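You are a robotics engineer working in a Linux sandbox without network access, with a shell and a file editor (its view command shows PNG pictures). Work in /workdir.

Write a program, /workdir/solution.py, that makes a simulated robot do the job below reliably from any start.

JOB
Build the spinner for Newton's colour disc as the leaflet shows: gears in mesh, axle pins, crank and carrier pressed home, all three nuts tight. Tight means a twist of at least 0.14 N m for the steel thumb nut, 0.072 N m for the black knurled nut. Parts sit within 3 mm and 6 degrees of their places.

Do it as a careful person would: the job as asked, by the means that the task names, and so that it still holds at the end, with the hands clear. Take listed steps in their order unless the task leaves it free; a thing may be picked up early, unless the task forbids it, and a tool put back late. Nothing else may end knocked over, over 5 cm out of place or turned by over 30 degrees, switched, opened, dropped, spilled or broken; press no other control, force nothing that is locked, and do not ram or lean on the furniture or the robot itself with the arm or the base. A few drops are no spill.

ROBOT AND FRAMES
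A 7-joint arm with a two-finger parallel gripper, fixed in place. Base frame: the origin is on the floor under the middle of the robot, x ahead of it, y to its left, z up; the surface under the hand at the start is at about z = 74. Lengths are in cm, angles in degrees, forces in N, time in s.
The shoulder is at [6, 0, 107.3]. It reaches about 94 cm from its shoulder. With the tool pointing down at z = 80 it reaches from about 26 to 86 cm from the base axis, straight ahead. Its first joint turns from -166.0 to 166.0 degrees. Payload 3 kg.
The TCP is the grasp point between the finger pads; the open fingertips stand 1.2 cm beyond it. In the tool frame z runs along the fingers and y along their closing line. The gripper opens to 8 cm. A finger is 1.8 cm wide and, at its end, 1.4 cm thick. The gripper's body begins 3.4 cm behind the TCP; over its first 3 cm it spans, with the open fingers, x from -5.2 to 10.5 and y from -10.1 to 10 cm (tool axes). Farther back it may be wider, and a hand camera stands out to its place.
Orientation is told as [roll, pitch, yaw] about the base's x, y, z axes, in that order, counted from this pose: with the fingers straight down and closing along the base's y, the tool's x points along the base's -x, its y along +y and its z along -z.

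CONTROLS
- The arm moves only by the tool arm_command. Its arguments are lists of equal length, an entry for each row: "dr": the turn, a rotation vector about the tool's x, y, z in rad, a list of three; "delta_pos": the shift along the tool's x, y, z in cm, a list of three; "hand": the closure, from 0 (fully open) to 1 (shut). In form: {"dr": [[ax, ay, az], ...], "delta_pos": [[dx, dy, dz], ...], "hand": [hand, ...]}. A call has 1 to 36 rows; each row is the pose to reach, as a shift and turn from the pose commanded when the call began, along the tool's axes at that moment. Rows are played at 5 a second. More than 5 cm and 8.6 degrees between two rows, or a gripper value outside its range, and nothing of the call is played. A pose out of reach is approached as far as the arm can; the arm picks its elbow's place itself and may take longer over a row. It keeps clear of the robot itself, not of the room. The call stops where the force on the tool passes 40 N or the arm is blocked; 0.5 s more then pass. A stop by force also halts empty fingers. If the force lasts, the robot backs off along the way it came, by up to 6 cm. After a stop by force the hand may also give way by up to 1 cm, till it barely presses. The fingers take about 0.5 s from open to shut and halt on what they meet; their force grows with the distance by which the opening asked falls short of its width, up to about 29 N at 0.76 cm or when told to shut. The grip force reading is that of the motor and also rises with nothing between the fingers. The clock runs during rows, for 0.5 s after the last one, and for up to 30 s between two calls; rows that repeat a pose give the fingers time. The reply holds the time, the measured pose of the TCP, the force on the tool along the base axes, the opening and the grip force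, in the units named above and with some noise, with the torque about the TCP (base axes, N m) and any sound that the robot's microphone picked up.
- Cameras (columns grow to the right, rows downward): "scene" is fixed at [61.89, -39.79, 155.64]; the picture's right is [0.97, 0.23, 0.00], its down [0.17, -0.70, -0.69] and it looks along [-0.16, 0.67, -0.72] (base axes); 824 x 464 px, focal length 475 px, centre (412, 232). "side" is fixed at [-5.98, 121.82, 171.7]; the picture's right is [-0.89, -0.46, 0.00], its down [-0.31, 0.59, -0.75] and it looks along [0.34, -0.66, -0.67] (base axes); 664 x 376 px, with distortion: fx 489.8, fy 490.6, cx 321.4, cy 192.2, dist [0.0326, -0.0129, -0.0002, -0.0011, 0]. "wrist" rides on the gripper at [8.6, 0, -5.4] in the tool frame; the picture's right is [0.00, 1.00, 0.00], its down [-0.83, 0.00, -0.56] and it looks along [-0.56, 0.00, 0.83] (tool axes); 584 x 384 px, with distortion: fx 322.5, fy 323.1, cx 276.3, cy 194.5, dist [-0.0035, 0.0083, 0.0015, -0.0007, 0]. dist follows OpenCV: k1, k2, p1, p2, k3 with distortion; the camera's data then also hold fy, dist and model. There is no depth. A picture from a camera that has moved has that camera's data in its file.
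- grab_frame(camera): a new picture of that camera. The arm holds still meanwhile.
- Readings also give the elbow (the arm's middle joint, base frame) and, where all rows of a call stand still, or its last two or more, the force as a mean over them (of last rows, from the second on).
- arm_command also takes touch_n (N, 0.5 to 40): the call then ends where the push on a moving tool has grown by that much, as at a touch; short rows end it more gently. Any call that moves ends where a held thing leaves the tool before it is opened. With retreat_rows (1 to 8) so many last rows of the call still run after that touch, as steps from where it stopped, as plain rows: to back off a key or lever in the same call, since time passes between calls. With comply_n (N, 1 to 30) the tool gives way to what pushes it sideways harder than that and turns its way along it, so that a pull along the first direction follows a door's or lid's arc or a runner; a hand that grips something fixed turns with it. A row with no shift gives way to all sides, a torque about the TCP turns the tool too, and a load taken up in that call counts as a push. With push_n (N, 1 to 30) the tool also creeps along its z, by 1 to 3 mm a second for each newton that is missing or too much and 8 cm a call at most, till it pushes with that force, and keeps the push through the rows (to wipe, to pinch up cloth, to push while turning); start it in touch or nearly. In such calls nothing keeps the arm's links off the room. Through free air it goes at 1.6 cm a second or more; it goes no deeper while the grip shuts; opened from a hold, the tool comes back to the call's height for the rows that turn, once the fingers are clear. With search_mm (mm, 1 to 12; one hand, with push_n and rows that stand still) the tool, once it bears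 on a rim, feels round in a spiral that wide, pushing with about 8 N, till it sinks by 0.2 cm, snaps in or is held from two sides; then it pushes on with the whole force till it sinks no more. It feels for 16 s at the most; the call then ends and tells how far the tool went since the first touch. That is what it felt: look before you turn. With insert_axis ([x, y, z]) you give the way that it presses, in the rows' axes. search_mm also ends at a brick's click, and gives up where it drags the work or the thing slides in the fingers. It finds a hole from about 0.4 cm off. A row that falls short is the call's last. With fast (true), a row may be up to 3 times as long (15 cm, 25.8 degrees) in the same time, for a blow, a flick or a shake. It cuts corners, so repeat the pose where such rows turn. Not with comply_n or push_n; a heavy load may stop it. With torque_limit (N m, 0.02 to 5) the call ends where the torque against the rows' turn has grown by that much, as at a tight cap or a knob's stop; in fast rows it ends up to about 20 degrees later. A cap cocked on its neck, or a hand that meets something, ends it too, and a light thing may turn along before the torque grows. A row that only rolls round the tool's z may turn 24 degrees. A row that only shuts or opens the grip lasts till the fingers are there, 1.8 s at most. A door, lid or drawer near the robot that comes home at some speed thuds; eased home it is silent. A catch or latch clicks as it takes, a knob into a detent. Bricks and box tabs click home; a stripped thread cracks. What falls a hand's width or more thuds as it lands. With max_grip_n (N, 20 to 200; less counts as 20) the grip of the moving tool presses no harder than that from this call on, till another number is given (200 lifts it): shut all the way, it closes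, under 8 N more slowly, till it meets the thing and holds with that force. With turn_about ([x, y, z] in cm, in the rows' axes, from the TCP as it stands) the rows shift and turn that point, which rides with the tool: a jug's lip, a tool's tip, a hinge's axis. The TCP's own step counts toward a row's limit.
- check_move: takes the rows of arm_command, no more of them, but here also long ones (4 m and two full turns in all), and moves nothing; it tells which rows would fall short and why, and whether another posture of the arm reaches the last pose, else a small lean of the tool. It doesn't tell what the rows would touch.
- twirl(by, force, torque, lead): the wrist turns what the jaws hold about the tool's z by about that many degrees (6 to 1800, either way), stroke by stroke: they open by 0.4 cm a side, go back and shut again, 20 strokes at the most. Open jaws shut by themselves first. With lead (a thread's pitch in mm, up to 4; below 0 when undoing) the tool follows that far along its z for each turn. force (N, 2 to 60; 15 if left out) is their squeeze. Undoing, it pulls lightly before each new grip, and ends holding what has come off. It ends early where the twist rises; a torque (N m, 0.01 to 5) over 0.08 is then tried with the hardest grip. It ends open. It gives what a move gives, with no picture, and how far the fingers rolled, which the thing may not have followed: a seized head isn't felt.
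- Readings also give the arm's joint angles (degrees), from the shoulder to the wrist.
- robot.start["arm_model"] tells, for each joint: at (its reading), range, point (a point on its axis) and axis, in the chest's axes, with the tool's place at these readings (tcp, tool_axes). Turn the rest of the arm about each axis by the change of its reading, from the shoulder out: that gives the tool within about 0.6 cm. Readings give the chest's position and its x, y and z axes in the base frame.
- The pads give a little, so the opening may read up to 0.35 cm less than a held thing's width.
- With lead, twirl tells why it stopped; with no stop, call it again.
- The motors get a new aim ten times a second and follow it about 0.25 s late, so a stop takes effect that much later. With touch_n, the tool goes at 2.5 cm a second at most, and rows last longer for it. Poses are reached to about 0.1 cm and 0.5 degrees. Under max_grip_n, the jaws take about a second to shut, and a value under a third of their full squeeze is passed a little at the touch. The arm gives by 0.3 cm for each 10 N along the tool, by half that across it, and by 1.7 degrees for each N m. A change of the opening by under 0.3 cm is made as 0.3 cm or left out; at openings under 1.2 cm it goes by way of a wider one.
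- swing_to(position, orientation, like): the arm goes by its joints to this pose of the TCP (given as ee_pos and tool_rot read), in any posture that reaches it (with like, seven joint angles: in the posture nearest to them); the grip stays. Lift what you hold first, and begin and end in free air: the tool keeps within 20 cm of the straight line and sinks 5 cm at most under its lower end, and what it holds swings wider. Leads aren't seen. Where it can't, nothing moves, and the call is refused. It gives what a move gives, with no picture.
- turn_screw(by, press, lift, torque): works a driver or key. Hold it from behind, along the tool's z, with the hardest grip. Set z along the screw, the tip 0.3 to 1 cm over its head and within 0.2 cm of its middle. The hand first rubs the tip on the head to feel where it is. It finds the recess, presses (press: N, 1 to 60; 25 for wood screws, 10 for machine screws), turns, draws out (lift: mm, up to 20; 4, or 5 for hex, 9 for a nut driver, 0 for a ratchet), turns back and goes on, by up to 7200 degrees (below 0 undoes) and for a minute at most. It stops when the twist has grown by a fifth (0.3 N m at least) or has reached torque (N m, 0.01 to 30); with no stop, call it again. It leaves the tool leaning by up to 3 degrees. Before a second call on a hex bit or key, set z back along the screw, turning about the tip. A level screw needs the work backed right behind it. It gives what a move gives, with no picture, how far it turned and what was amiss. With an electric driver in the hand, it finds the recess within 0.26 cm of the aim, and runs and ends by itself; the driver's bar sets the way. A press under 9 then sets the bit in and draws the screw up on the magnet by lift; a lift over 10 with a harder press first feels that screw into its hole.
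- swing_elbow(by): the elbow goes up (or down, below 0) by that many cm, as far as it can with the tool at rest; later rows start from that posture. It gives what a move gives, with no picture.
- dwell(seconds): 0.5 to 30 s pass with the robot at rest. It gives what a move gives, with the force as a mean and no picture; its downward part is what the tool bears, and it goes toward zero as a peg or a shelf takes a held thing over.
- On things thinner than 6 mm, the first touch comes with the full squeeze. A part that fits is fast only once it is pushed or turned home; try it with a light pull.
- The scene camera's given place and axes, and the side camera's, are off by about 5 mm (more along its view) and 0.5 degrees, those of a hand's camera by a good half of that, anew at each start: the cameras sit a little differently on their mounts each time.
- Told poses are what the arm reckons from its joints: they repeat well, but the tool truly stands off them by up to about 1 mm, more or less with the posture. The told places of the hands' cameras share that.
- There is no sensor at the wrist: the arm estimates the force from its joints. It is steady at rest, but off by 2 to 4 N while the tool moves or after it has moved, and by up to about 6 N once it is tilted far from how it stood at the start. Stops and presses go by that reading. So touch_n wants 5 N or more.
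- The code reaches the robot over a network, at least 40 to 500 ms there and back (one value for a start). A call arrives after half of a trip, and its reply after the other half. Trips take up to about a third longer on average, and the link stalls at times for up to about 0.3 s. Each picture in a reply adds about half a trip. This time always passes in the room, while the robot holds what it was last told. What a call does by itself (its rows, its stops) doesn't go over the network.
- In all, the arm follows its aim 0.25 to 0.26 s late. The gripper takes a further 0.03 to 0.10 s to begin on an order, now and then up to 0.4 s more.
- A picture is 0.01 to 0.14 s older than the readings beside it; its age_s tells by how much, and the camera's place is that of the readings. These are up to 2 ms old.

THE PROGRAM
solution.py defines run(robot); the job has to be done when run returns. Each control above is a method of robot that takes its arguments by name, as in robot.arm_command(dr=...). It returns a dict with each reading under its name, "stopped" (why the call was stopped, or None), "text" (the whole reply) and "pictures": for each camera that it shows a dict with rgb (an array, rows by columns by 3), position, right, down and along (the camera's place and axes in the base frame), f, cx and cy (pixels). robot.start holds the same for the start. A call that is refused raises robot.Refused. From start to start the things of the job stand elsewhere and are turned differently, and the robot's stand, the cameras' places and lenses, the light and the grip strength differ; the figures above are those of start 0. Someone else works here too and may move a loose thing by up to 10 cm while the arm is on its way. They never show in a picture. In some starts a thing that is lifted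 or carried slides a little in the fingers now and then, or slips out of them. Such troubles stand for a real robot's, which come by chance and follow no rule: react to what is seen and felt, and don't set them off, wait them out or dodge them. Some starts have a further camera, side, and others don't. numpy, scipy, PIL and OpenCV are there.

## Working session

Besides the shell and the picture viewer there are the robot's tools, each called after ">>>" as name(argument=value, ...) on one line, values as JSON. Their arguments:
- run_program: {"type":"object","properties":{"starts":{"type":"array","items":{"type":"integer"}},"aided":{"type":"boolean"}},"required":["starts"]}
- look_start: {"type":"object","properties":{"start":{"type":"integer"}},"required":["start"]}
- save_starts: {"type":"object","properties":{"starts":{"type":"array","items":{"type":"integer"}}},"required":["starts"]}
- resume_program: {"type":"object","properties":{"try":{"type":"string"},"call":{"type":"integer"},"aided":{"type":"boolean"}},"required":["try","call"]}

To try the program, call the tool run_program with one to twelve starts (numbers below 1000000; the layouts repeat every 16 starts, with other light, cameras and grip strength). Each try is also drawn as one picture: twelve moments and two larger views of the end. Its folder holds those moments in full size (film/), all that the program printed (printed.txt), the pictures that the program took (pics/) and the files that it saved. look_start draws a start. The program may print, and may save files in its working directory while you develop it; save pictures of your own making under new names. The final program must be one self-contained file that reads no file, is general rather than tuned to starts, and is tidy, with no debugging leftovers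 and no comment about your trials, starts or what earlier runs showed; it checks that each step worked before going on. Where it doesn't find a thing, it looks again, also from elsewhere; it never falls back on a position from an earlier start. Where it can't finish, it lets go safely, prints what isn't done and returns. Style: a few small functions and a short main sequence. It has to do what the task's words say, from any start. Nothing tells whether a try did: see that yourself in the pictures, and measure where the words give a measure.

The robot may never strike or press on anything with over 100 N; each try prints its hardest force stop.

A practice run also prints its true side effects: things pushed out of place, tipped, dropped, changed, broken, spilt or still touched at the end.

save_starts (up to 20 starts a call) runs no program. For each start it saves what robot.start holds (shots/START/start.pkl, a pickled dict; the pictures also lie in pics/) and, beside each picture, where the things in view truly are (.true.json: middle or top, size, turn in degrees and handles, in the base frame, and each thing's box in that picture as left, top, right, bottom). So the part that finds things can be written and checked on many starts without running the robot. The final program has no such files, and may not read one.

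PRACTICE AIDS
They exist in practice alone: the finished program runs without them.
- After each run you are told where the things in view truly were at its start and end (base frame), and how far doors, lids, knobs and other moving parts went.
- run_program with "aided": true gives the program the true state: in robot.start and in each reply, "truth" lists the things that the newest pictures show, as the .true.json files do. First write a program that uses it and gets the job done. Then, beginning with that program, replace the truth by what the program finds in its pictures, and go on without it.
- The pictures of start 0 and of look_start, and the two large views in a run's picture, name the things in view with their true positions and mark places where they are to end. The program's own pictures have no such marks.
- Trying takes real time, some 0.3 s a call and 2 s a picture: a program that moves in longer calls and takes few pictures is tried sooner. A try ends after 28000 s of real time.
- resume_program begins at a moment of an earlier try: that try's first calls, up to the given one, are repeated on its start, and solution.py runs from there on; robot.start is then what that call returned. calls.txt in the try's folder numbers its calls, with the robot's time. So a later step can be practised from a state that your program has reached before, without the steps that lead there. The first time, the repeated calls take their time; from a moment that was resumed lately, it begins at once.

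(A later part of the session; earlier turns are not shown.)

```bash
cd /workdir && wc -l src/*.py && cat src/a_model.py
```

```text
  275 src/a_model.py
  243 src/b_vision.py
  189 src/c_arm.py
  805 src/d_job.py
   66 src/z_debug.py
 1578 total
"""Builds the spinner for Newton's colour disc, step by step as the leaflet shows.

Lengths are in cm, angles in degrees. A place is (x, y, yaw) in the robot's base frame.
Heights of parts are counted from the top of the board or base that they stand on.
"""
import copy
import functools
import itertools
from dataclasses import dataclass

import cv2
import numpy as np
from scipy import ndimage
from scipy.optimize import least_squares
from scipy.spatial.transform import Rotation

TABLE_Z = 74.0
BOARD_Z = TABLE_Z + 2.2
BASE_Z = TABLE_Z + 2.7
FINGERTIP = 1.25            # beyond the TCP
UP = np.array([0.0, 0.0, 1.0])


class Trouble(Exception):
    """The job can't go on."""


class Mishap(Trouble):
    """A step went wrong and can be tried anew."""


# ---------------------------------------------------------------- shapes of the kit

def turned(points, yaw):
    """Points (x, y or x, y, z) turned about the vertical."""
    out = np.array(points, float)
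    c, s = np.cos(np.radians(yaw)), np.sin(np.radians(yaw))
    out[..., :2] = out[..., :2] @ np.array([[c, s], [-s, c]])
    return out


def at(place, points, z=0.0):
    """Points (x, y, z) of a thing's own frame in the base frame."""
    return turned(points, place[2]) + [place[0], place[1], z]


def wrap(angle, period=360.0):
    return (angle + period / 2) % period - period / 2


def ring(radius, z, x=0.0, y=0.0):
    """An outline is an array of rows: a point and the direction of the edge there."""
    a = np.linspace(0, 2 * np.pi, int(np.clip(50 * radius, 16, 90)), endpoint=False)
    return np.c_[x + radius * np.cos(a), y + radius * np.sin(a), z + 0 * a, -np.sin(a), np.cos(a), 0 * a]


def line(start, end, step=0.3):
    start, way = np.array(start, float), np.subtract(end, start)
    count = max(2, int(np.linalg.norm(way) / step))
    points = start + way * (np.arange(count)[:, None] + 0.5) / count
    return np.c_[points, np.tile(way / np.linalg.norm(way), (count, 1))]


def box(half_x, half_y, z, y=0.0, step=0.3):
    corners = [(-half_x, y - half_y, z), (half_x, y - half_y, z), (half_x, y + half_y, z), (-half_x, y + half_y, z)]
    return np.vstack([line(corners[k - 1], corners[k], step) for k in range(4)])


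def teeth(count, z):
    """The flanks of a gear's teeth, with a tooth along x."""
    pitch = 0.1 * count
    foot = 0.175 if count > 20 else 0.135
    flanks = np.vstack([line((pitch + r0, side * w0, z), (pitch + r1, side * w1, z), 0.1) for side in (-1, 1)
                        for r0, w0, r1, w1 in ((-0.2, foot, 0.0, 0.13), (0.0, 0.13, 0.14, 0.07))])
    return np.vstack([np.c_[turned(flanks[:, :3], a), turned(flanks[:, 3:], a)] for a in np.arange(count) * 360 / count])


GREY, WOOD, GREEN = (130, 132, 130), (155, 120, 85), (38, 60, 50)
BLACK, STEEL, WHITE, BRASS = (38, 37, 40), (115, 115, 118), (175, 172, 170), (135, 105, 40)
RED, ORANGE, YELLOW, BLUE, MOTLEY = (145, 40, 36), (190, 98, 36), (165, 130, 30), (34, 60, 115), (90, 80, 90)
STUD_X, SPINDLE_X, PIN_X = 11.0, 6.06, 2.02


@dataclass
class Face:
    """What a thing shows from above."""
    z: float
    outline: np.ndarray
    skin: np.ndarray            # points that show its colour
    colour: tuple
    period: float = 0.0         # the turn after which it repeats
    skirt: np.ndarray = None    # the lower rim of its wall
    gaps = None                 # lines along which it has no edge

    def seen_from(self, eye):
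        """The outline, with the side of the lower rim that faces an eye in the thing's own frame."""
        if self.skirt is None:
            return self.outline
        rim = self.skirt[:, :2]
        return np.vstack([self.outline, self.skirt[((eye[:2] - rim) * rim).sum(1) > 0]])


def round_face(z, radius, bore, wall, colour):
    outline = np.vstack([ring(radius, z), ring(bore, z)]) if bore else ring(radius, z)
    return Face(z, outline, ring((radius + max(bore, 0.3)) / 2, z), colour, 0, ring(radius, z - wall) if wall else None)


def gear_face(count, z, wall, colour):
    return Face(z, teeth(count, z), ring(0.1 * count - 0.45, z), colour, 360 / count, teeth(count, z - wall) if wall else None)


def bridge_face(z):
    holes = [ring(r, z, side * x) for side in (-1, 1) for x, r in ((PIN_X, 0.32), (SPINDLE_X, 0.63), (STUD_X, 0.33))]
    skin = np.vstack([line((-12, y, z), (12, y, z), 1.0) for y in (-1, 1)])
    return Face(z, np.vstack([box(12.3, 1.4, z)] + holes), skin, STEEL, 180)


def crank_face(z):
    nose = ring(0.88, z)
    sides = [line((-3.6, y, z), (0, y, z), 0.2) for y in (-0.88, 0.88)]
    return Face(z, np.vstack([nose[nose[:, 0] > 0]] + sides), line((-2.2, 0, z), (0.5, 0, z)), RED, 360, ring(0.88, 0))


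def disc_face(z):
    hub = round_face(z, 1.15, 0.3, 0, BLACK)
    return Face(z, np.vstack([hub.outline, ring(4.9, z - 0.87)]), hub.skin, BLACK)


@dataclass(eq=False)
class Plate:
    """A board or the base."""
    name: str
    half: tuple         # half its length and width
    z: float            # its top in the base frame
    colour: tuple
    handles: list       # the studs or pegs (x, y, width, height of the TCP) by which it can be slid
    marks: tuple = ()   # outlines printed on it
    patches: tuple = ()  # and their colours (x, y, radius, colour)

    @property
    def face(self):
        skin = box(self.half[0] - 0.6, self.half[1] - 0.3, 0, step=1.0)
        return Face(0, np.vstack([box(*self.half, 0, step=0.5), *self.marks]), skin, self.colour)

    @property
    def top(self):
        """Points all over its top."""
        x, y = np.meshgrid(*[np.linspace(-h, h, int(2 * h) + 1) for h in self.half])
        return np.c_[x.ravel(), y.ravel(), 0 * x.ravel()]

    def gap(self, place, points):
        """The least distance of points (x, y) from the plate at a place; 0 where one is over it."""
        return np.linalg.norm(np.maximum(abs(turned(points - place[:2], -place[2])) - self.half, 0), axis=-1).min()


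BASE = Plate("base", (14, 6), BASE_Z, GREEN, [(-STUD_X, 0, 0.6, 3.7), (STUD_X, 0, 0.6, 3.7)],
             (box(5.0, 0.91, 0, y=-4.59, step=0.2), *(ring(r, 0, x) for x in (-SPINDLE_X, SPINDLE_X) for r in (1.03, 1.52))),
             ((-SPINDLE_X, 0, 1.4, RED), (SPINDLE_X, 0, 1.4, WHITE), *((x, -4.6, 0.9, (160, 135, 80)) for x in np.arange(-4, 4.1, 0.5))))
GEAR_BOARD = Plate("gear board", (13, 14), BOARD_Z, WOOD, [(0, -2, 2.4, 1.45)])
NUT_BOARD = Plate("nut board", (12.5, 14), BOARD_Z, WOOD, [(-3, -4, 0.5, 1.45)])
PLATES = [BASE, GEAR_BOARD, NUT_BOARD]
STUDS = [(-STUD_X, 0.3, 0, 6.6), (STUD_X, 0.3, 0, 6.6)]


@dataclass(eq=False)
class Part:
    name: str
    board: Plate
    home: tuple         # its place on the board
    face: Face
    bulk: list          # the upright cylinders (x, radius, bottom, top) that it fills
    width: float        # where it is gripped
    grip_z: float       # the height of the TCP in the grip
    seat: tuple         # its place along the base, and how much higher it sits there than on the board
    travel: float       # the way from first touch to seat

    @property
    def bottom(self):
        return self.bulk[0][2]

    @property
    def top(self):
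        return max(top for x, _, _, top in self.bulk if abs(x) < 1)

    def poses(self):
        """The ways in which it can rest on a floor: each a face, and how high the face's origin is then."""
        grip, *tips = FALLS.get(self.name, [0])
        return [(self.face, -self.bottom)] + [(Fallen(self, tip, grip), 0.0) for tip in tips]


def gear(name, home, colour, seat, travel):
    return Part(name, GEAR_BOARD, home, gear_face(28, 1.6, 0.8, colour), [(0, 3, 0.8, 1.6), (0, 1.4, 1.6, 2.7)], 2.65, 2.97, seat, travel)


def spindle(name, home, face, radius, grip_z, seat):
    bulk = [(0, 0.4, -1.7, 0), (0, 0.7, 0, face.z - 0.85), (0, radius, face.z - 0.85, face.z), (0, 0.4, face.z, 7.6)]
    return Part(name, GEAR_BOARD, home, face, bulk, 0.8, grip_z, (seat, 0), 1.7)


PINS = [Part("axle pin", GEAR_BOARD, (x, -10.5), round_face(1.2, 0.7, 0, 1.2, STEEL),
             [(0, 0.3, -1.6, 0), (0, 0.7, 0, 1.2), (0, 0.3, 1.2, 5.15)], 0.6, 2.55, (seat, 0), 1.6)
        for x, seat in ((-3.5, PIN_X), (-9.5, -PIN_X))]
DISC_SPINDLE = spindle("disc spindle", (9, -10.5), gear_face(12, 2.05, 0.85, WHITE), 1.4, 4.7, SPINDLE_X)
SPACER = Part("spacer", GEAR_BOARD, (2.5, -10.5), round_face(0.95, 0.7, 0.33, 0.95, ORANGE), [(0, 0.7, 0, 1)], 1.4, 1.4, (-PIN_X, 1.2), 3.95)
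BLUE_GEAR = gear("blue gear", (8.5, -3), BLUE, (PIN_X, 0.4), 3.95)
YELLOW_GEAR = gear("yellow gear", (0, -2), YELLOW, (-PIN_X, 1.4), 2.95)
CRANK_SPINDLE = spindle("crank spindle", (-8.5, -3), gear_face(28, 3.95, 0.85, RED), 3.0, 5.4, -SPINDLE_X)
PILLARS = [Part("pillar", NUT_BOARD, (x, -4), round_face(4.6, 0.8, 0.33, 4.6, BLACK), [(0, 0.8, 0, 4.6)], 1.6, 3.7, (seat, 0), 6.6)
           for x, seat in ((-9, STUD_X), (-3, -STUD_X))]
BRIDGE = Part("bridge", GEAR_BOARD, (0, 8.5), bridge_face(1.6), [(x, 1.5, 1.0, 1.6) for x in np.linspace(-11, 11, 15)],
              2.8, 1.6, (0, 3.6), 3.0)
BUSHES = [Part("bush", NUT_BOARD, (x, -4), round_face(1.35, 1.0, 0.41, 0.8, BRASS), [(0, 0.6, 0, 0.55), (0, 1, 0.55, 1.35)],
               2.0, 1.92, (seat, 4.65), 2.95) for x, seat in ((3, SPINDLE_X), (9, -SPINDLE_X))]
THUMB_NUTS = [Part("thumb nut", NUT_BOARD, (x, -10.5), round_face(1.38, 1.1, 0.32, 1.38, STEEL), [(0, 1.1, 0, 1.4)],
                   2.2, 1.65, (seat, 5.2), 1.4) for x, seat in ((-9, STUD_X), (-3, -STUD_X))]
CRANK = Part("crank", NUT_BOARD, (-6.4, 3.5), crank_face(2.05),
             [(0, 0.9, 0, 2.05), (-1.8, 0.9, 1.3, 2.05), (-3.5, 0.8, 1.3, 4.5)], 1.8, 2.0, (-SPINDLE_X, 6.2), 1.4)
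CARRIER = Part("carrier", NUT_BOARD, (-7.5, 10), round_face(2.2, 1.7, 0, 0.6, WHITE),
               [(0, 0.9, 0, 1.6), (0, 1.7, 1.6, 2.2), (0, 0.3, 2.2, 4.7)], 0.55, 3.55, (SPINDLE_X, 6.2), 1.4)
DISC = Part("colour disc", NUT_BOARD, (5.5, 7), disc_face(2.18), [(0, 5, 1.0, 1.3), (0, 1.15, 1.3, 2.2)],
            2.3, 2.65, (SPINDLE_X, 7.4), 2.5)
BLACK_NUT = Part("black nut", NUT_BOARD, (6, -10.5), round_face(1.38, 1.3, 0.32, 1.38, BLACK), [(0, 1.3, 0, 1.4)],
                 2.6, 1.65, (SPINDLE_X, 9.6), 1.4)
PARTS = [*PINS, DISC_SPINDLE, SPACER, BLUE_GEAR, YELLOW_GEAR, CRANK_SPINDLE, *PILLARS, BRIDGE, *BUSHES, *THUMB_NUTS,
         CRANK, CARRIER, DISC, BLACK_NUT]
MATES = {BLUE_GEAR: (DISC_SPINDLE, DISC_SPINDLE.face), YELLOW_GEAR: (BLUE_GEAR, gear_face(12, 2.7, 0, BLUE)),
         CRANK_SPINDLE: (YELLOW_GEAR, gear_face(12, 2.7, 0, YELLOW))}
# where along its axis a fallen part is gripped, and the angles by which it can lie tipped over
FALLS = {"axle pin": (2.6, 92), "disc spindle": (3.6, 100), "crank spindle": (5.6, 62), "spacer": (0.8, 90), "pillar": (3.1, 90),
         "bush": (1.1, 90, 54), "thumb nut": (1.1, 90), "carrier": (3.55, 63), "black nut": (1.1, 90)}


class Fallen:
    """The face of a part that has tipped over towards x; its origin is on the floor, under the point where it is gripped."""
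    period = 360

    def __init__(self, part, tip, grip):
        self.tip, self.grip, self.bulk, self.colour = tip, grip, part.bulk, part.face.colour
        self.axes = Rotation.from_euler("y", tip, degrees=True).as_matrix()
        self.z = -((np.vstack(solids(part.bulk, (0, 0, 0), -grip))) @ self.axes[2]).min()
        self.outline = self.seen_from(100 * UP)
        _, radius, bottom, top = max(part.bulk, key=lambda cylinder: cylinder[1])
        wall = np.vstack([ring(0.9 * radius, z)[:, :3] for z in np.linspace(bottom, top, 5)[1:-1]])
        self.skin = self.laid(wall[wall[:, 0] < 0])
        self.gaps = self.laid(np.vstack([line((0, y, end + 0.4 * way), (0, y, end + 2.4 * way), 0.2)
                                         for y in (-0.25, 0.25) for end, way in ((part.bottom, -1), (part.top, 1))]))

    def laid(self, rows):
        """Points or outline rows of the upright part, in this pose."""
        points = (rows[..., :3] - self.grip * UP) @ self.axes.T + self.z * UP
        return np.c_[points, rows[:, 3:] @ self.axes.T] if rows.shape[-1] > 3 else points

    def seen_from(self, eye):
        """The walls and rims that an eye sees; on a shaft it is the edges of the gleam that show."""
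        sight = (eye - self.z * UP) @ self.axes
        sight /= np.linalg.norm(sight)
        across = np.cross(UP, sight) / np.linalg.norm(sight[:2])
        rows = []
        for _, radius, bottom, top in self.bulk:
            aside = across * radius * (0.6 if radius < 0.5 else 1)
            rows += [line(bottom * UP + side * aside, top * UP + side * aside, 0.15) for side in (-1, 1)]
            for rim, facing in ((ring(radius, bottom), sight[2] < 0), (ring(radius, top), sight[2] > 0)):
                rows.append(rim[facing | (rim[:, :2] @ sight[:2] > 0)][::2])
        rows = np.vstack(rows)
        x, y, z = np.moveaxis(rows[:, None, :3] + np.linspace(0.1, 6, 30)[:, None] * sight, -1, 0)
        hidden = [(np.hypot(x, y) < radius) & (bottom < z) & (z < top) for _, radius, bottom, top in self.bulk if radius > 0.5]
        return self.laid(rows[~np.any(hidden, axis=(0, 2))])


def solids(bulk, place, z):
    """For each cylinder of a thing at its place, points on its rims, wall and top."""
    return [np.vstack([at(place, ring(r, height, x)[::3, :3], z)
                       for r, height in [(radius / 2, top)] + [(radius, h) for h in np.linspace(bottom, top, 6)]])
            for x, radius, bottom, top in bulk]
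```

```bash
cd /workdir && cat src/b_vision.py
```

```text
# ---------------------------------------------------------------- seeing

def balanced(image):
    """The picture without its colour cast, which is taken from its greyer half."""
    rgb = image[::4, ::4].reshape(-1, 3)
    rgb = rgb[(rgb.min(1) > 45) & (rgb.max(1) < 250)]
    if len(rgb) < 100:
        return image
    ratios = rgb / rgb.mean(1, keepdims=True)
    greys = ratios[np.ptp(ratios, axis=1) < 0.25]
    return image / np.median(greys, axis=0) if len(greys) > 100 else image


class View:
    """A picture with its camera; mount is the camera's offset (shift, turn) from its told place."""

    def __init__(self, picture, mount=np.zeros(6)):
        self.image = balanced(picture["rgb"].astype(np.float32))
        self.lens = np.array([[picture["f"], 0, picture["cx"]], [0, picture.get("fy", picture["f"]), picture["cy"]], [0, 0, 1]])
        self.dist = np.array(picture.get("dist", np.zeros(5)), float)
        self.told_axes = Rotation.from_matrix(np.array([picture[k] for k in ("right", "down", "along")]).T).as_matrix()
        self.told_origin = np.array(picture["position"], float)
        self.clear = np.ones(self.image.shape[:2], np.uint8)
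        self.set_mount(mount)

    def behind(self, bodies):
        """The same view, without what these convex bodies hide."""
        view = copy.copy(self)
        view.clear = self.clear.copy()
        for points in bodies:
            hull = cv2.convexHull(self.pixels(points).astype(np.int32))
            cv2.fillConvexPoly(view.clear, hull, 0)
            cv2.polylines(view.clear, [hull], True, 0, 7)
        return view

    def set_mount(self, mount):
        self.axes = self.told_axes @ Rotation.from_rotvec(mount[3:6]).as_matrix()
        self.origin = self.told_origin + self.told_axes @ mount[:3]

    def pixels(self, points):
        q = (np.asarray(points, float) - self.origin) @ self.axes
        x, y = (np.clip(q[..., k] / np.maximum(q[..., 2], 1e-3), -2, 2) for k in (0, 1))
        k1, k2, p1, p2 = self.dist[:4]
        r = np.minimum(x * x + y * y, 2)
        gain = 1 + k1 * r + k2 * r * r
        x, y = x * gain + 2 * p1 * x * y + p2 * (r + 2 * x * x), y * gain + p1 * (r + 2 * y * y) + 2 * p2 * x * y
        return np.stack([x, y], -1) * np.diag(self.lens)[:2] + self.lens[:2, 2]

    def sees(self, pixels, margin=1.0):
        size = np.array(self.image.shape[1::-1])
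        column, row = np.moveaxis(np.clip(pixels, 0, size - 1).astype(int), -1, 0)
        return np.all((pixels > margin) & (pixels < size - 1 - margin), axis=-1) & (self.clear[row, column] > 0)

    def outline(self, face, place, z):
        return face.seen_from(turned(self.origin - [*place[:2], z], -place[2]))

    def share(self, outline, place, z):
        """How much of an outline is in sight."""
        return self.sees(self.pixels(at(place, outline[:, :3], z))).mean()

    def colours(self, pixels):
        return cv2.remap(self.image, pixels.astype(np.float32), None, cv2.INTER_LINEAR, borderMode=cv2.BORDER_REPLICATE)

    def from_above(self, centre, z, half, step):
        """The level plane at height z round a centre, as a picture with columns along x and rows along y."""
        ticks = np.arange(-round(half / step), round(half / step) + 1) * step
        x, y = np.meshgrid(centre[0] + ticks, centre[1] + ticks)
        pixels = self.pixels(np.stack([x, y, z + 0 * x], -1))
        return self.colours(pixels), self.sees(pixels), ticks


def tints(rgb):
    """Brightness and two colour contrasts, with strong colours toned down."""
    r, g, b = np.moveaxis(np.log(np.asarray(rgb, np.float32) + 12), -1, 0)
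    return np.stack([0.25 * (r + g + b), np.tanh(4 * (r - g)), np.tanh(3 * (g - b))], -1)


def plate_sketch(plate, patches, step):
    """A plate with patches of colour (x, y, radius, colour) and a margin of table, as seen from above."""
    x, y = np.meshgrid(*[np.arange(-round((h + 2) / step), round((h + 2) / step) + 1) * step for h in plate.half])
    sketch = np.where(((abs(x) < plate.half[0]) & (abs(y) < plate.half[1]))[..., None], plate.colour, GREY)
    for px, py, radius, colour in patches:
        sketch[np.hypot(x - px, y - py) < radius] = colour
    return cv2.GaussianBlur(tints(sketch), (0, 0), 1.0)


def spot_plate(view, plate, patches, centre, half, yaws=range(0, 360, 5), step=0.6):
    """The rough place of a plate in a view, and how well it matches (0 to 1)."""
    top, seen, _ = view.from_above(centre, plate.z, half, step / 2)
    top[~seen] = np.median(view.image, axis=(0, 1))
    top = cv2.GaussianBlur(tints(top), (0, 0), 1.5)[::2, ::2]
    sketch, middle = plate_sketch(plate, patches, step), (len(top) - 1) / 2
    best = (np.r_[centre[:2], 0], 0.0)
    for yaw in yaws:
        level = cv2.warpAffine(top, cv2.getRotationMatrix2D((middle, middle), float(yaw), 1), top.shape[:2])
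        _, score, _, corner = cv2.minMaxLoc(cv2.matchTemplate(level, sketch, cv2.TM_CCOEFF_NORMED))
        if score > best[1]:
            offset = (corner + (np.array(sketch.shape[1::-1]) - 1) / 2 - middle) * step
            best = (np.r_[centre[:2] + turned(offset, yaw), yaw], score)
    return best


def stamp(points, weights, step):
    """Weighted points (x, y) as a filter kernel."""
    half = int(np.abs(points).max() / step) + 2
    kernel = np.zeros((2 * half + 1, 2 * half + 1), np.float32)
    cells = np.rint(points / step).astype(int) + half
    np.add.at(kernel, (cells[:, 1], cells[:, 0]), weights / len(points))
    return kernel


def edge_field(top):
    """For each cell the doubled direction of its colour edge as a vector, of length 1 at a clear edge."""
    soft = cv2.GaussianBlur(np.log(top + 15), (0, 0), 0.9)
    gx, gy = (cv2.Sobel(soft, cv2.CV_32F, *order) / 8 for order in ((1, 0), (0, 1)))
    power = (gx * gx + gy * gy).sum(-1) + 0.04 ** 2
    return (gy * gy - gx * gx).sum(-1) / power, -2 * (gx * gy).sum(-1) / power


def face_scores(view, face, z, centre, half, step, yaws, near):
    """For each turn, how well a face matches in each cell round a centre, when its part stands at height z.

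    Where the face is known to be near the centre, what is hidden of it there does not count against it."""
    level = z + face.z
    top, seen, _ = view.from_above(centre, level, half, step)
    field = [part * seen for part in edge_field(top)]
    likeness = np.exp(-((tints(top) - tints(face.colour)) ** 2 * [1.2, 2.5, 2.5]).sum(-1)) * seen

    def flat(points, yaw):
        """Where points of the face appear in the level plane, from its centre."""
        rays = at((*centre[:2], yaw), points, z) - view.origin
        return (view.origin + rays * (level - view.origin[2]) / rays[:, 2:])[:, :2] - centre[:2]

    def along(outline, yaw):
        """For each cell, how well edges run along an outline that is centred there."""
        points = flat(outline[:, :3], yaw)
        dx, dy = (flat(outline[:, :3] + 0.01 * outline[:, 3:], yaw) - points).T
        return sum(cv2.filter2D(f, -1, stamp(points, w(2 * np.arctan2(dy, dx)), step)) for f, w in zip(field, (np.cos, np.sin)))

    def score(yaw):
        outline = view.outline(face, (*centre[:2], yaw), z)
        edges = along(outline, yaw) - (0 if face.gaps is None else np.maximum(along(face.gaps, yaw), 0))
        colour = cv2.filter2D(likeness.astype(np.float32), -1, stamp(flat(face.skin[:, :3], yaw), 1.0, step))
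        in_sight = [max(view.share(points, (*centre[:2], yaw), z), 0.4) if near else 1 for points in (outline, face.skin)]
        return edges / in_sight[0] * np.sqrt(np.clip(colour / in_sight[1], 0, 1))
    return np.array([score(yaw) for yaw in yaws], np.float32)


def match_face(views, face, z, centre, reach, yaws):
    """The place within reach of a centre at which a face matches best in some views, and its score."""
    half = reach + np.abs(face.outline[:, :2]).max() + 2
    pixel = np.linalg.norm(views[0].origin - [*centre[:2], z + face.z]) / views[0].lens[0, 0]
    step = min(max(pixel, half / 170), 0.15)
    scores = sum(face_scores(view, face, z, centre, half, step, yaws, reach < 5) for view in views) / len(views)
    ticks = (np.arange(scores.shape[1]) - scores.shape[1] // 2) * step
    scores[:, np.hypot(*np.meshgrid(ticks, ticks)) > reach] = -1
    turn, row, column = np.unravel_index(scores.argmax(), scores.shape)
    return np.array([centre[0] + ticks[column], centre[1] + ticks[row], yaws[turn]]), float(scores[turn, row, column])


def nearest_edges(view, outline, place, z, window):
    """For each outline point: the strongest edge across it within a window of pixels, the normal, and if there is one."""
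    points = at(place, outline[:, :3], z)
    pixels = view.pixels(points)
    along = view.pixels(points + 0.01 * turned(outline[:, 3:], place[2])) - pixels
    along /= np.linalg.norm(along, axis=1, keepdims=True) + 1e-12
    across = np.c_[along[:, 1], -along[:, 0]]
    offsets = np.arange(-window - 2, window + 2.01, 0.25)
    grid = pixels[:, None] + across[:, None] * offsets[None, :, None]
    profile = sum(view.colours(grid + k * along[:, None]) for k in (-0.7, 0, 0.7)) / 3
    slope = 4 * np.linalg.norm(ndimage.gaussian_filter1d(profile, 2.5, axis=1, order=1), axis=2)[:, 7:-7]
    peak, rows = slope[:, 1:-1].argmax(1) + 1, np.arange(len(points))
    before, here, after = (slope[rows, peak + k] for k in (-1, 0, 1))
    shift = offsets[7:-7][peak] + 0.25 * np.clip((before - after) / np.minimum(2 * (before - 2 * here + after), -1e-6), -1, 1)
    good = (here >= np.maximum(before, after)) & (here > 3) & view.sees(pixels, window + 2)
    return pixels + across * shift[:, None], across, good


def misfit(view, outline, place, z, edges):
    pixels, across, good = edges
    return ((view.pixels(at(place, outline[:, :3], z)) - pixels) * across).sum(1)[good]


def fit_outline(view, outline, place, z, windows=(2, 1.5)):
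    """A place refined on the edges of an outline, and the share of what is in sight of it that lies on edges."""
    place = np.array(place, float)
    for window in windows:
        edges, start = nearest_edges(view, outline, place, z, window), place
        place = least_squares(lambda p: np.r_[misfit(view, outline, p, z, edges), (p - start) * [1, 1, 0.2]],
                              start, loss="cauchy", f_scale=window / 4).x
    hits = np.sum(abs(misfit(view, outline, place, z, edges)) < 0.8)
    return place, float(hits / len(outline) / max(view.share(outline, place, z), 0.2))


def yaws_of(face, yaw, spread):
    """The turns to try for a face: those within a spread of the expected one that look different."""
    spread = min(spread, face.period / 2)
    return yaw + np.linspace(-spread, spread, 1 + 2 * int(spread / (3.5 if face.period == 30 else 1.5)))


def all_yaws(face):
    return np.arange(0, face.period or 1, 6 if face.period > 30 else 3)


def find_face(view, face, z, place, reach, spread=15):
    """The exact place of a face near an expected one, and its score."""
    found, score = match_face([view], face, z, place, reach, yaws_of(face, place[2], spread))
    return fit_outline(view, view.outline(face, found, z), found, z)[0], score


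def find_rise(view, face, z, place, rises, spread):
    """How much higher than expected a face stands over its place; with its exact place there, and its score."""
    tries = [(*match_face([view], face, z + rise, place, 0.16, yaws_of(face, place[2], spread)), rise) for rise in rises]
    found, score, rise = max(tries, key=lambda t: t[1] - 0.03 * abs(t[2]))
    found = fit_outline(view, view.outline(face, found, z + rise), found, z + rise)[0]
    sight = np.r_[found[:2], z + rise + face.z] - view.origin
    back = (found - place)[:2] @ sight[:2] / (sight[:2] @ sight[:2])
    return rise - back * sight[2], found - [*(back * sight[:2]), 0], score


def find_plate(view, plate, place, reach, turn):
    """The exact place of a plate within a reach and a turn of an expected one, and the share of its outline found."""
    if reach:
        place = match_face([view], plate.face, plate.z, place, reach, place[2] + np.arange(-turn, turn + 0.1, 0.5))[0]
    return fit_outline(view, plate.face.outline, place, plate.z, (3, 2, 1.5))


def fit_mount(views, place):
    """The hand camera's offset and the base's place that agree best with views of the bare base."""
    outline, guess = BASE.face.outline, np.r_[np.zeros(6), place]
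    edges = [nearest_edges(v, outline, find_plate(v, BASE, place, 1.5, 3)[0], BASE_Z, 1.5) for v in views]

    def errors(values, scale):
        for view in views:
            view.set_mount(values[:6])
        pixels = np.concatenate([misfit(v, outline, values[6:], BASE_Z, e) for v, e in zip(views, edges)])
        return np.r_[scale * np.arctan(pixels / scale), values[:3] / 0.5, values[3:6] / 0.005]
    for scale in (10, 1.5, 0.4):
        fit = least_squares(errors, guess, x_scale="jac", args=(scale,))
        guess = fit.x
    return guess[:6], guess[6:], float(np.median(abs(fit.fun)))
```

```bash
cd /workdir && cat src/c_arm.py src/z_debug.py build.sh rs.py
```

```text
# ---------------------------------------------------------------- moving

FINGERS_DOWN = np.diag([-1.0, 1.0, -1.0])
STIFFNESS = 25.0            # N for each cm that the arm gives upward
GIVE = 0.015                # and cm for each N that it gives sideways
REACH = 79.0                # from the shoulder, level, with the fingers down
WRIST_TURNS = (-100, 188)   # the hand's yaw against its bearing from the shoulder


def tool_axes(yaw, lean=0.0):
    """The tool's axes; with a lean above 0 the fingers point towards the camera's side."""
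    return Rotation.from_euler("xyz", [0, lean, yaw], degrees=True).as_matrix() @ FINGERS_DOWN


def heading(yaw):
    return turned([1.0, 0.0, 0.0], yaw)


def hand_boxes(opening):
    """One half of the hand as boxes in its own axes: finger, body, the block behind it, camera, bracket and wrist."""
    gap = opening / 2
    return np.array([[(-0.9, gap, -0.7), (0.9, gap + 1.4, FINGERTIP)], [(-1.1, gap, -3.5), (1.1, gap + 2.4, -0.7)],
                     [(-2.1, 0, -6), (2.1, 10.2, -3.4)], [(-3, 0, -12), (3, 10.4, -6)], [(-5.2, 0, -8.2), (0, 1.7, -4.7)],
                     [(7.2, 0, -8.5), (10.9, 1.5, -4.8)], [(0, 0, -10), (8, 0.7, -6.5)], [(-5, 0, -25), (5, 5, -12)]])


def clearance(points, tcp, axes, opening):
    """The least distance from points to the hand."""
    boxes, local = hand_boxes(opening), (points - tcp) @ axes
    local[:, 1] = abs(local[:, 1])
    beyond = np.maximum(np.maximum(boxes[:, None, 0] - local, local - boxes[:, None, 1]), 0)
    return np.linalg.norm(beyond, axis=2).min()


class Arm:
    """The robot's arm, moved by absolute poses: a position, a yaw and a lean."""

    def __init__(self, robot):
        self.robot = robot
        self.shoulder = np.add(robot.start["chest position"], robot.start["arm_model"]["point"][0])
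        self.hand = 1 - robot.start["opening"] / 8
        self.mount = np.zeros(6)
        self.heard = ""     # since the last grip
        self.read(robot.start)
        self.aim_here()

    def read(self, reply):
        self.reply = reply
        self.position = np.array(reply["ee_pos"], float)
        self.axes = Rotation.from_euler("xyz", reply["tool_rot"], degrees=True).as_matrix() @ FINGERS_DOWN
        self.force = np.array(reply["wrist_force"], float)
        self.opening = reply["opening"]
        self.heard += "".join(row for row in reply["text"].splitlines() if row.startswith("heard"))

    def aim_here(self):
        """Takes the measured pose as the commanded one."""
        self.aim, self.aim_axes = self.position.copy(), self.axes.copy()
        _, lean, yaw = self.reply["tool_rot"]
        self.yaw, self.lean = self.unwound(yaw, self.position), lean if abs(lean) > 3 else 0.0

    def distance(self, position):
        return np.hypot(position[0] - self.shoulder[0], position[1] - self.shoulder[1])

    def bearing(self, position):
        return np.degrees(np.arctan2(position[1] - self.shoulder[1], position[0] - self.shoulder[0]))

    def unwound(self, yaw, position):
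        """The same yaw, counted so that the wrist gets there without passing its stop."""
        middle = self.bearing(position) + np.mean(WRIST_TURNS)
        return middle + wrap(yaw - middle)

    def turns_to(self, yaw, position):
        return WRIST_TURNS[0] <= self.unwound(yaw, position) - self.bearing(position) <= WRIST_TURNS[1]

    def call(self, control, **arguments):
        try:
            self.read(control(**arguments))
        except self.robot.Refused as refusal:
            raise Mishap(f"a move was refused: {refusal}") from None

    def play(self, rows, **options):
        """Plays rows (x, y, z, yaw, lean); tells whether they ran to their end."""
        self.call(self.robot.arm_command,
                  dr=[Rotation.from_matrix(self.aim_axes.T @ tool_axes(*row[3:])).as_rotvec().tolist() for row in rows],
                  delta_pos=[((row[:3] - self.aim) @ self.aim_axes).tolist() for row in rows],
                  hand=[self.hand] * len(rows), **options)
        stopped, end = self.reply["stopped"], rows[-1]
        if stopped and ("row's line" not in stopped or end[3] != self.yaw):
            self.aim_here()
            return False
        way = end[:3] - self.aim
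        self.aim = self.aim + way * (((self.position - self.aim) @ way) / max(way @ way, 1e-9) if stopped else 1)
        self.aim_axes, (self.yaw, self.lean) = tool_axes(*end[3:]), end[3:]
        if "push_n" in options:
            self.aim[2] = self.position[2] - self.force[2] / STIFFNESS
        return not stopped

    def rows_to(self, start, position, yaw=None, lean=None, step=4.0):
        """Rows on the straight way from one pose to another, so many cm apart."""
        end = np.r_[position, start[3] if yaw is None else self.unwound(yaw, position), start[4] if lean is None else lean]
        count = int(max(np.linalg.norm(end[:3] - start[:3]) / step, np.linalg.norm(end[3:] - start[3:]) / 7.5)) + 1
        return [start + (end - start) * k / count for k in range(1, count + 1)]

    @property
    def pose(self):
        return np.r_[self.aim, self.yaw, self.lean]

    def follow(self, rows, **options):
        """Plays any number of rows, in calls that turn by less than half a turn."""
        while rows:
            count = len(list(itertools.takewhile(lambda row: abs(row[3] - self.yaw) < 170, rows[:36])))
            if not self.play(rows[:count], **options):
                return False
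            rows = rows[count:]
        return True

    def move(self, position, yaw=None, lean=None, step=4.0, **options):
        """Goes straight to a pose; tells whether it got there without a stop."""
        return self.follow(self.rows_to(self.pose, position, yaw, lean, step), **options)

    def hop(self, position, yaw=None, lean=None, height=0.0):
        """Goes through free air: up to a height, across, and down to a pose."""
        if self.distance(position) > REACH + 1.2:
            raise Mishap("the place is out of reach")
        height = max(height, self.aim[2], position[2])
        rows = self.rows_to(self.pose, np.r_[self.aim[:2], height], step=3)
        rows += self.rows_to(rows[-1], np.r_[position[:2], height], yaw, lean)
        rows += self.rows_to(rows[-1], position, step=3)
        if not self.follow(rows):
            raise Mishap("the arm was stopped on its way: " + self.reply["stopped"])
        self.settle(0.25)

    def settle(self, tolerance=0.035):
        """Corrects what friction and earlier contacts leave between the commanded and the measured pose."""
        wanted, axes = self.pose, tool_axes(self.yaw, self.lean)
        for _ in range(4):
            miss = (wanted[:3] - self.position) * [1, 1, 0.5]
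            if np.linalg.norm(miss) < tolerance and Rotation.from_matrix(axes @ self.axes.T).magnitude() < 0.004 + tolerance / 30:
                break
            self.aim, self.aim_axes = self.position.copy(), self.axes.copy()
            turn = Rotation.from_matrix(axes @ self.axes.T).magnitude()
            if np.linalg.norm(wanted[:3] - self.aim) > 4 or turn > 0.13:
                self.aim_here()
                raise Mishap("the arm did not reach its pose")
            self.play([wanted])

    def push(self, force, rows, **options):
        """Presses straight down with a force through some rows."""
        return self.follow(rows, push_n=force, insert_axis=(-UP @ self.aim_axes).tolist(), **options)

    def roll(self, angle, step=22, **options):
        """Rolls the upright hand on the spot; tells whether it got round without a stop."""
        calls = int(abs(angle) / 160) + 1
        count = int(abs(angle) / calls / step) + 1
        turns = np.outer(np.arange(1, count + 1), [0, 0, 0, angle / calls / count, 0])
        return all(self.play(self.pose + turns, **options) for _ in range(calls))

    def twirl(self, **options):
        """Lets the wrist screw on what the fingers hold; gives why it stopped."""
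        self.call(self.robot.twirl, **options)
        self.aim_here()
        self.open_to(self.opening)
        return self.reply["stopped"] or ""

    def ease(self):
        """Takes the push off what the hand bears on."""
        if self.force[2] > 5:
            self.move(self.aim + UP * self.force[2] / STIFFNESS, step=0.5)
            self.aim[2] = self.position[2]

    def open_to(self, width):
        """Sets the opening for the next move."""
        self.hand = float(np.clip(1 - width / 8, 0, 1))

    def grip(self, width):
        self.open_to(width)
        self.play([self.pose])
        self.heard = ""

    def holds(self, width):
        return self.hand == 1 and abs(self.opening - width + 0.1) < 0.33

    def look(self):
        """A picture of the hand camera, without what the fingers hide."""
        view = View(self.robot.grab_frame(camera="wrist")["pictures"]["wrist"], self.mount)
        corners = [np.array(list(itertools.product(*finger.T))) for finger in hand_boxes(self.opening)[:2]]
        return view.behind([self.position + (points * [1, side, 1]) @ self.axes.T for points in corners for side in (-1, 1)])


np.set_printoptions(precision=2, suppress=True, linewidth=200)
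import pickle as _pk, base64 as _b64
_LOG = open("log.txt", "w")
_N = [0]
def LOG(*a):
    print(*[round(x, 2) if isinstance(x, float) else x for x in a], file=_LOG, flush=True)
def SAID(arm):
    skip = ('time_s','ee_pos','tool_rot','wrist_force','wrist_torque','opening','finger_force','joint angles','elbow',"joints allow a turn about the tool's z of",'chest position','chest axes','mean force','mean torque')
    t = " | ".join(l for l in arm.reply["text"].split("\n") if l.split(":")[0] not in skip)
    for a, b in (("the force on the tool changed by as much as was asked; the commanded pose now lies on the row's line, as far along as the tool got", "touch"), ("; the commanded pose is now the measured one", " [meas]"), ("the tool went since the first touch", "went"), ("stopped in row", "stop")):
        t = t.replace(a, b)
    return f"#{_N[0]} t={arm.reply['time_s']} {t}"
def TRUTH(bench, part):
    names = {"spacer": "orange spacer", "blue gear": "blue double gear", "yellow gear": "yellow double gear", "bridge": "bridge bar", "bush": "flanged bush", "thumb nut": "steel thumb nut", "crank": "red crank"}
    things = bench.arm.reply.get("truth") or getattr(bench.robot, "last_truth", None) or []
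    things = things.get("things", []) if isinstance(things, dict) else things
    return " TRUE " + " ".join(f"{t['centre']} tilt {t['tilt']}" for t in things if names.get(part.name, part.name) in t["name"]) if things else ""
Hold.__repr__ = lambda s: f"hold({s.offset},{s.below:.2f},{s.turn:.1f})"
class _Counted:
    def __init__(s, r): s._r = r; s.start = r.start; s.Refused = r.Refused; s.last_truth = None
    def __getattr__(s, k):
        f = getattr(s._r, k)
        def call(**kw):
            _N[0] += 1
            out = f(**kw)
            if k == "grab_frame": s.last_truth = out.get("truth")
            return out
        return call
def _enc(x):
    if isinstance(x, Part): return ("P", PARTS.index(x)) if x in PARTS else ("N", x.name)
    if isinstance(x, Plate): return ("L", PLATES.index(x))
    if isinstance(x, dict): return {_enc(k): _enc(v) for k, v in x.items()}
    if isinstance(x, list): return [_enc(v) for v in x]
    if isinstance(x, Hold): return ("H", _enc(dict(x.__dict__)))
    return x
def _dec(x):
    if isinstance(x, tuple) and len(x) == 2 and isinstance(x[0], str) and x[0] == "P": return PARTS[x[1]]
    if isinstance(x, tuple) and len(x) == 2 and isinstance(x[0], str) and x[0] == "H": return Hold(**_dec(x[1]))
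    if isinstance(x, tuple) and len(x) == 2 and isinstance(x[0], str) and x[0] == "L": return PLATES[x[1]]
    if isinstance(x, dict): return {_dec(k): _dec(v) for k, v in x.items()}
    if isinstance(x, list): return [_dec(v) for v in x]
    return x
def MARK(bench, name):
    st = dict(n=_N[0], bench={k: _enc(v) for k, v in bench.__dict__.items() if k not in ("robot", "arm", "views")},
              arm={k: v for k, v in bench.arm.__dict__.items() if k not in ("robot", "reply")})
    _pk.dump(st, open(f"state_{_N[0]:04d}.pkl", "wb"))
    LOG(f"== {name} #{_N[0]} t={bench.arm.reply['time_s']}")
def RESTORE(robot, blob):
    st = _pk.loads(_b64.b64decode(blob))
    _N[0] = st["n"]
    bench = Bench.__new__(Bench); arm = Arm.__new__(Arm)
    bench.robot = arm.robot = _Counted(robot); bench.arm = arm
    bench.__dict__.update({k: _dec(v) for k, v in st["bench"].items()}); arm.__dict__.update(st["arm"])
    arm.reply = robot.start
    return bench
_run, _fit = run, fit
def fit(bench, part):
    MARK(bench, part.name)
    return _fit(bench, part)
def run(robot):
    try:
        _run(_Counted(robot))
    except Exception:
        import traceback; LOG(traceback.format_exc()[-1500:]); print("CRASH")
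cat src/a_model.py src/b_vision.py src/c_arm.py src/d_job.py src/z_debug.py $1 > solution.py; python3 -m py_compile solution.py
"""rs.py RUN CALL [extra.py]: builds a solution that resumes from a saved state"""
import sys,glob,base64,subprocess
run,call=sys.argv[1],int(sys.argv[2])
f=glob.glob(f'runs/{run}*/state_{call:04d}.pkl')[0]
blob=base64.b64encode(open(f,'rb').read()).decode()
body=open(sys.argv[3]).read() if len(sys.argv)>3 else '''
def go(bench):
    assemble(bench)
'''
open('/tmp/extra.py','w').write(body+f'''
def run(robot):
    bench = RESTORE(robot, "{blob}")
    try:
        go(bench)
    except Exception:
        import traceback; LOG(traceback.format_exc()[-900:]); LOG(SAID(bench.arm))
''')
subprocess.run('sh build.sh /tmp/extra.py',shell=True)
print(f.split('/')[1],call)
```

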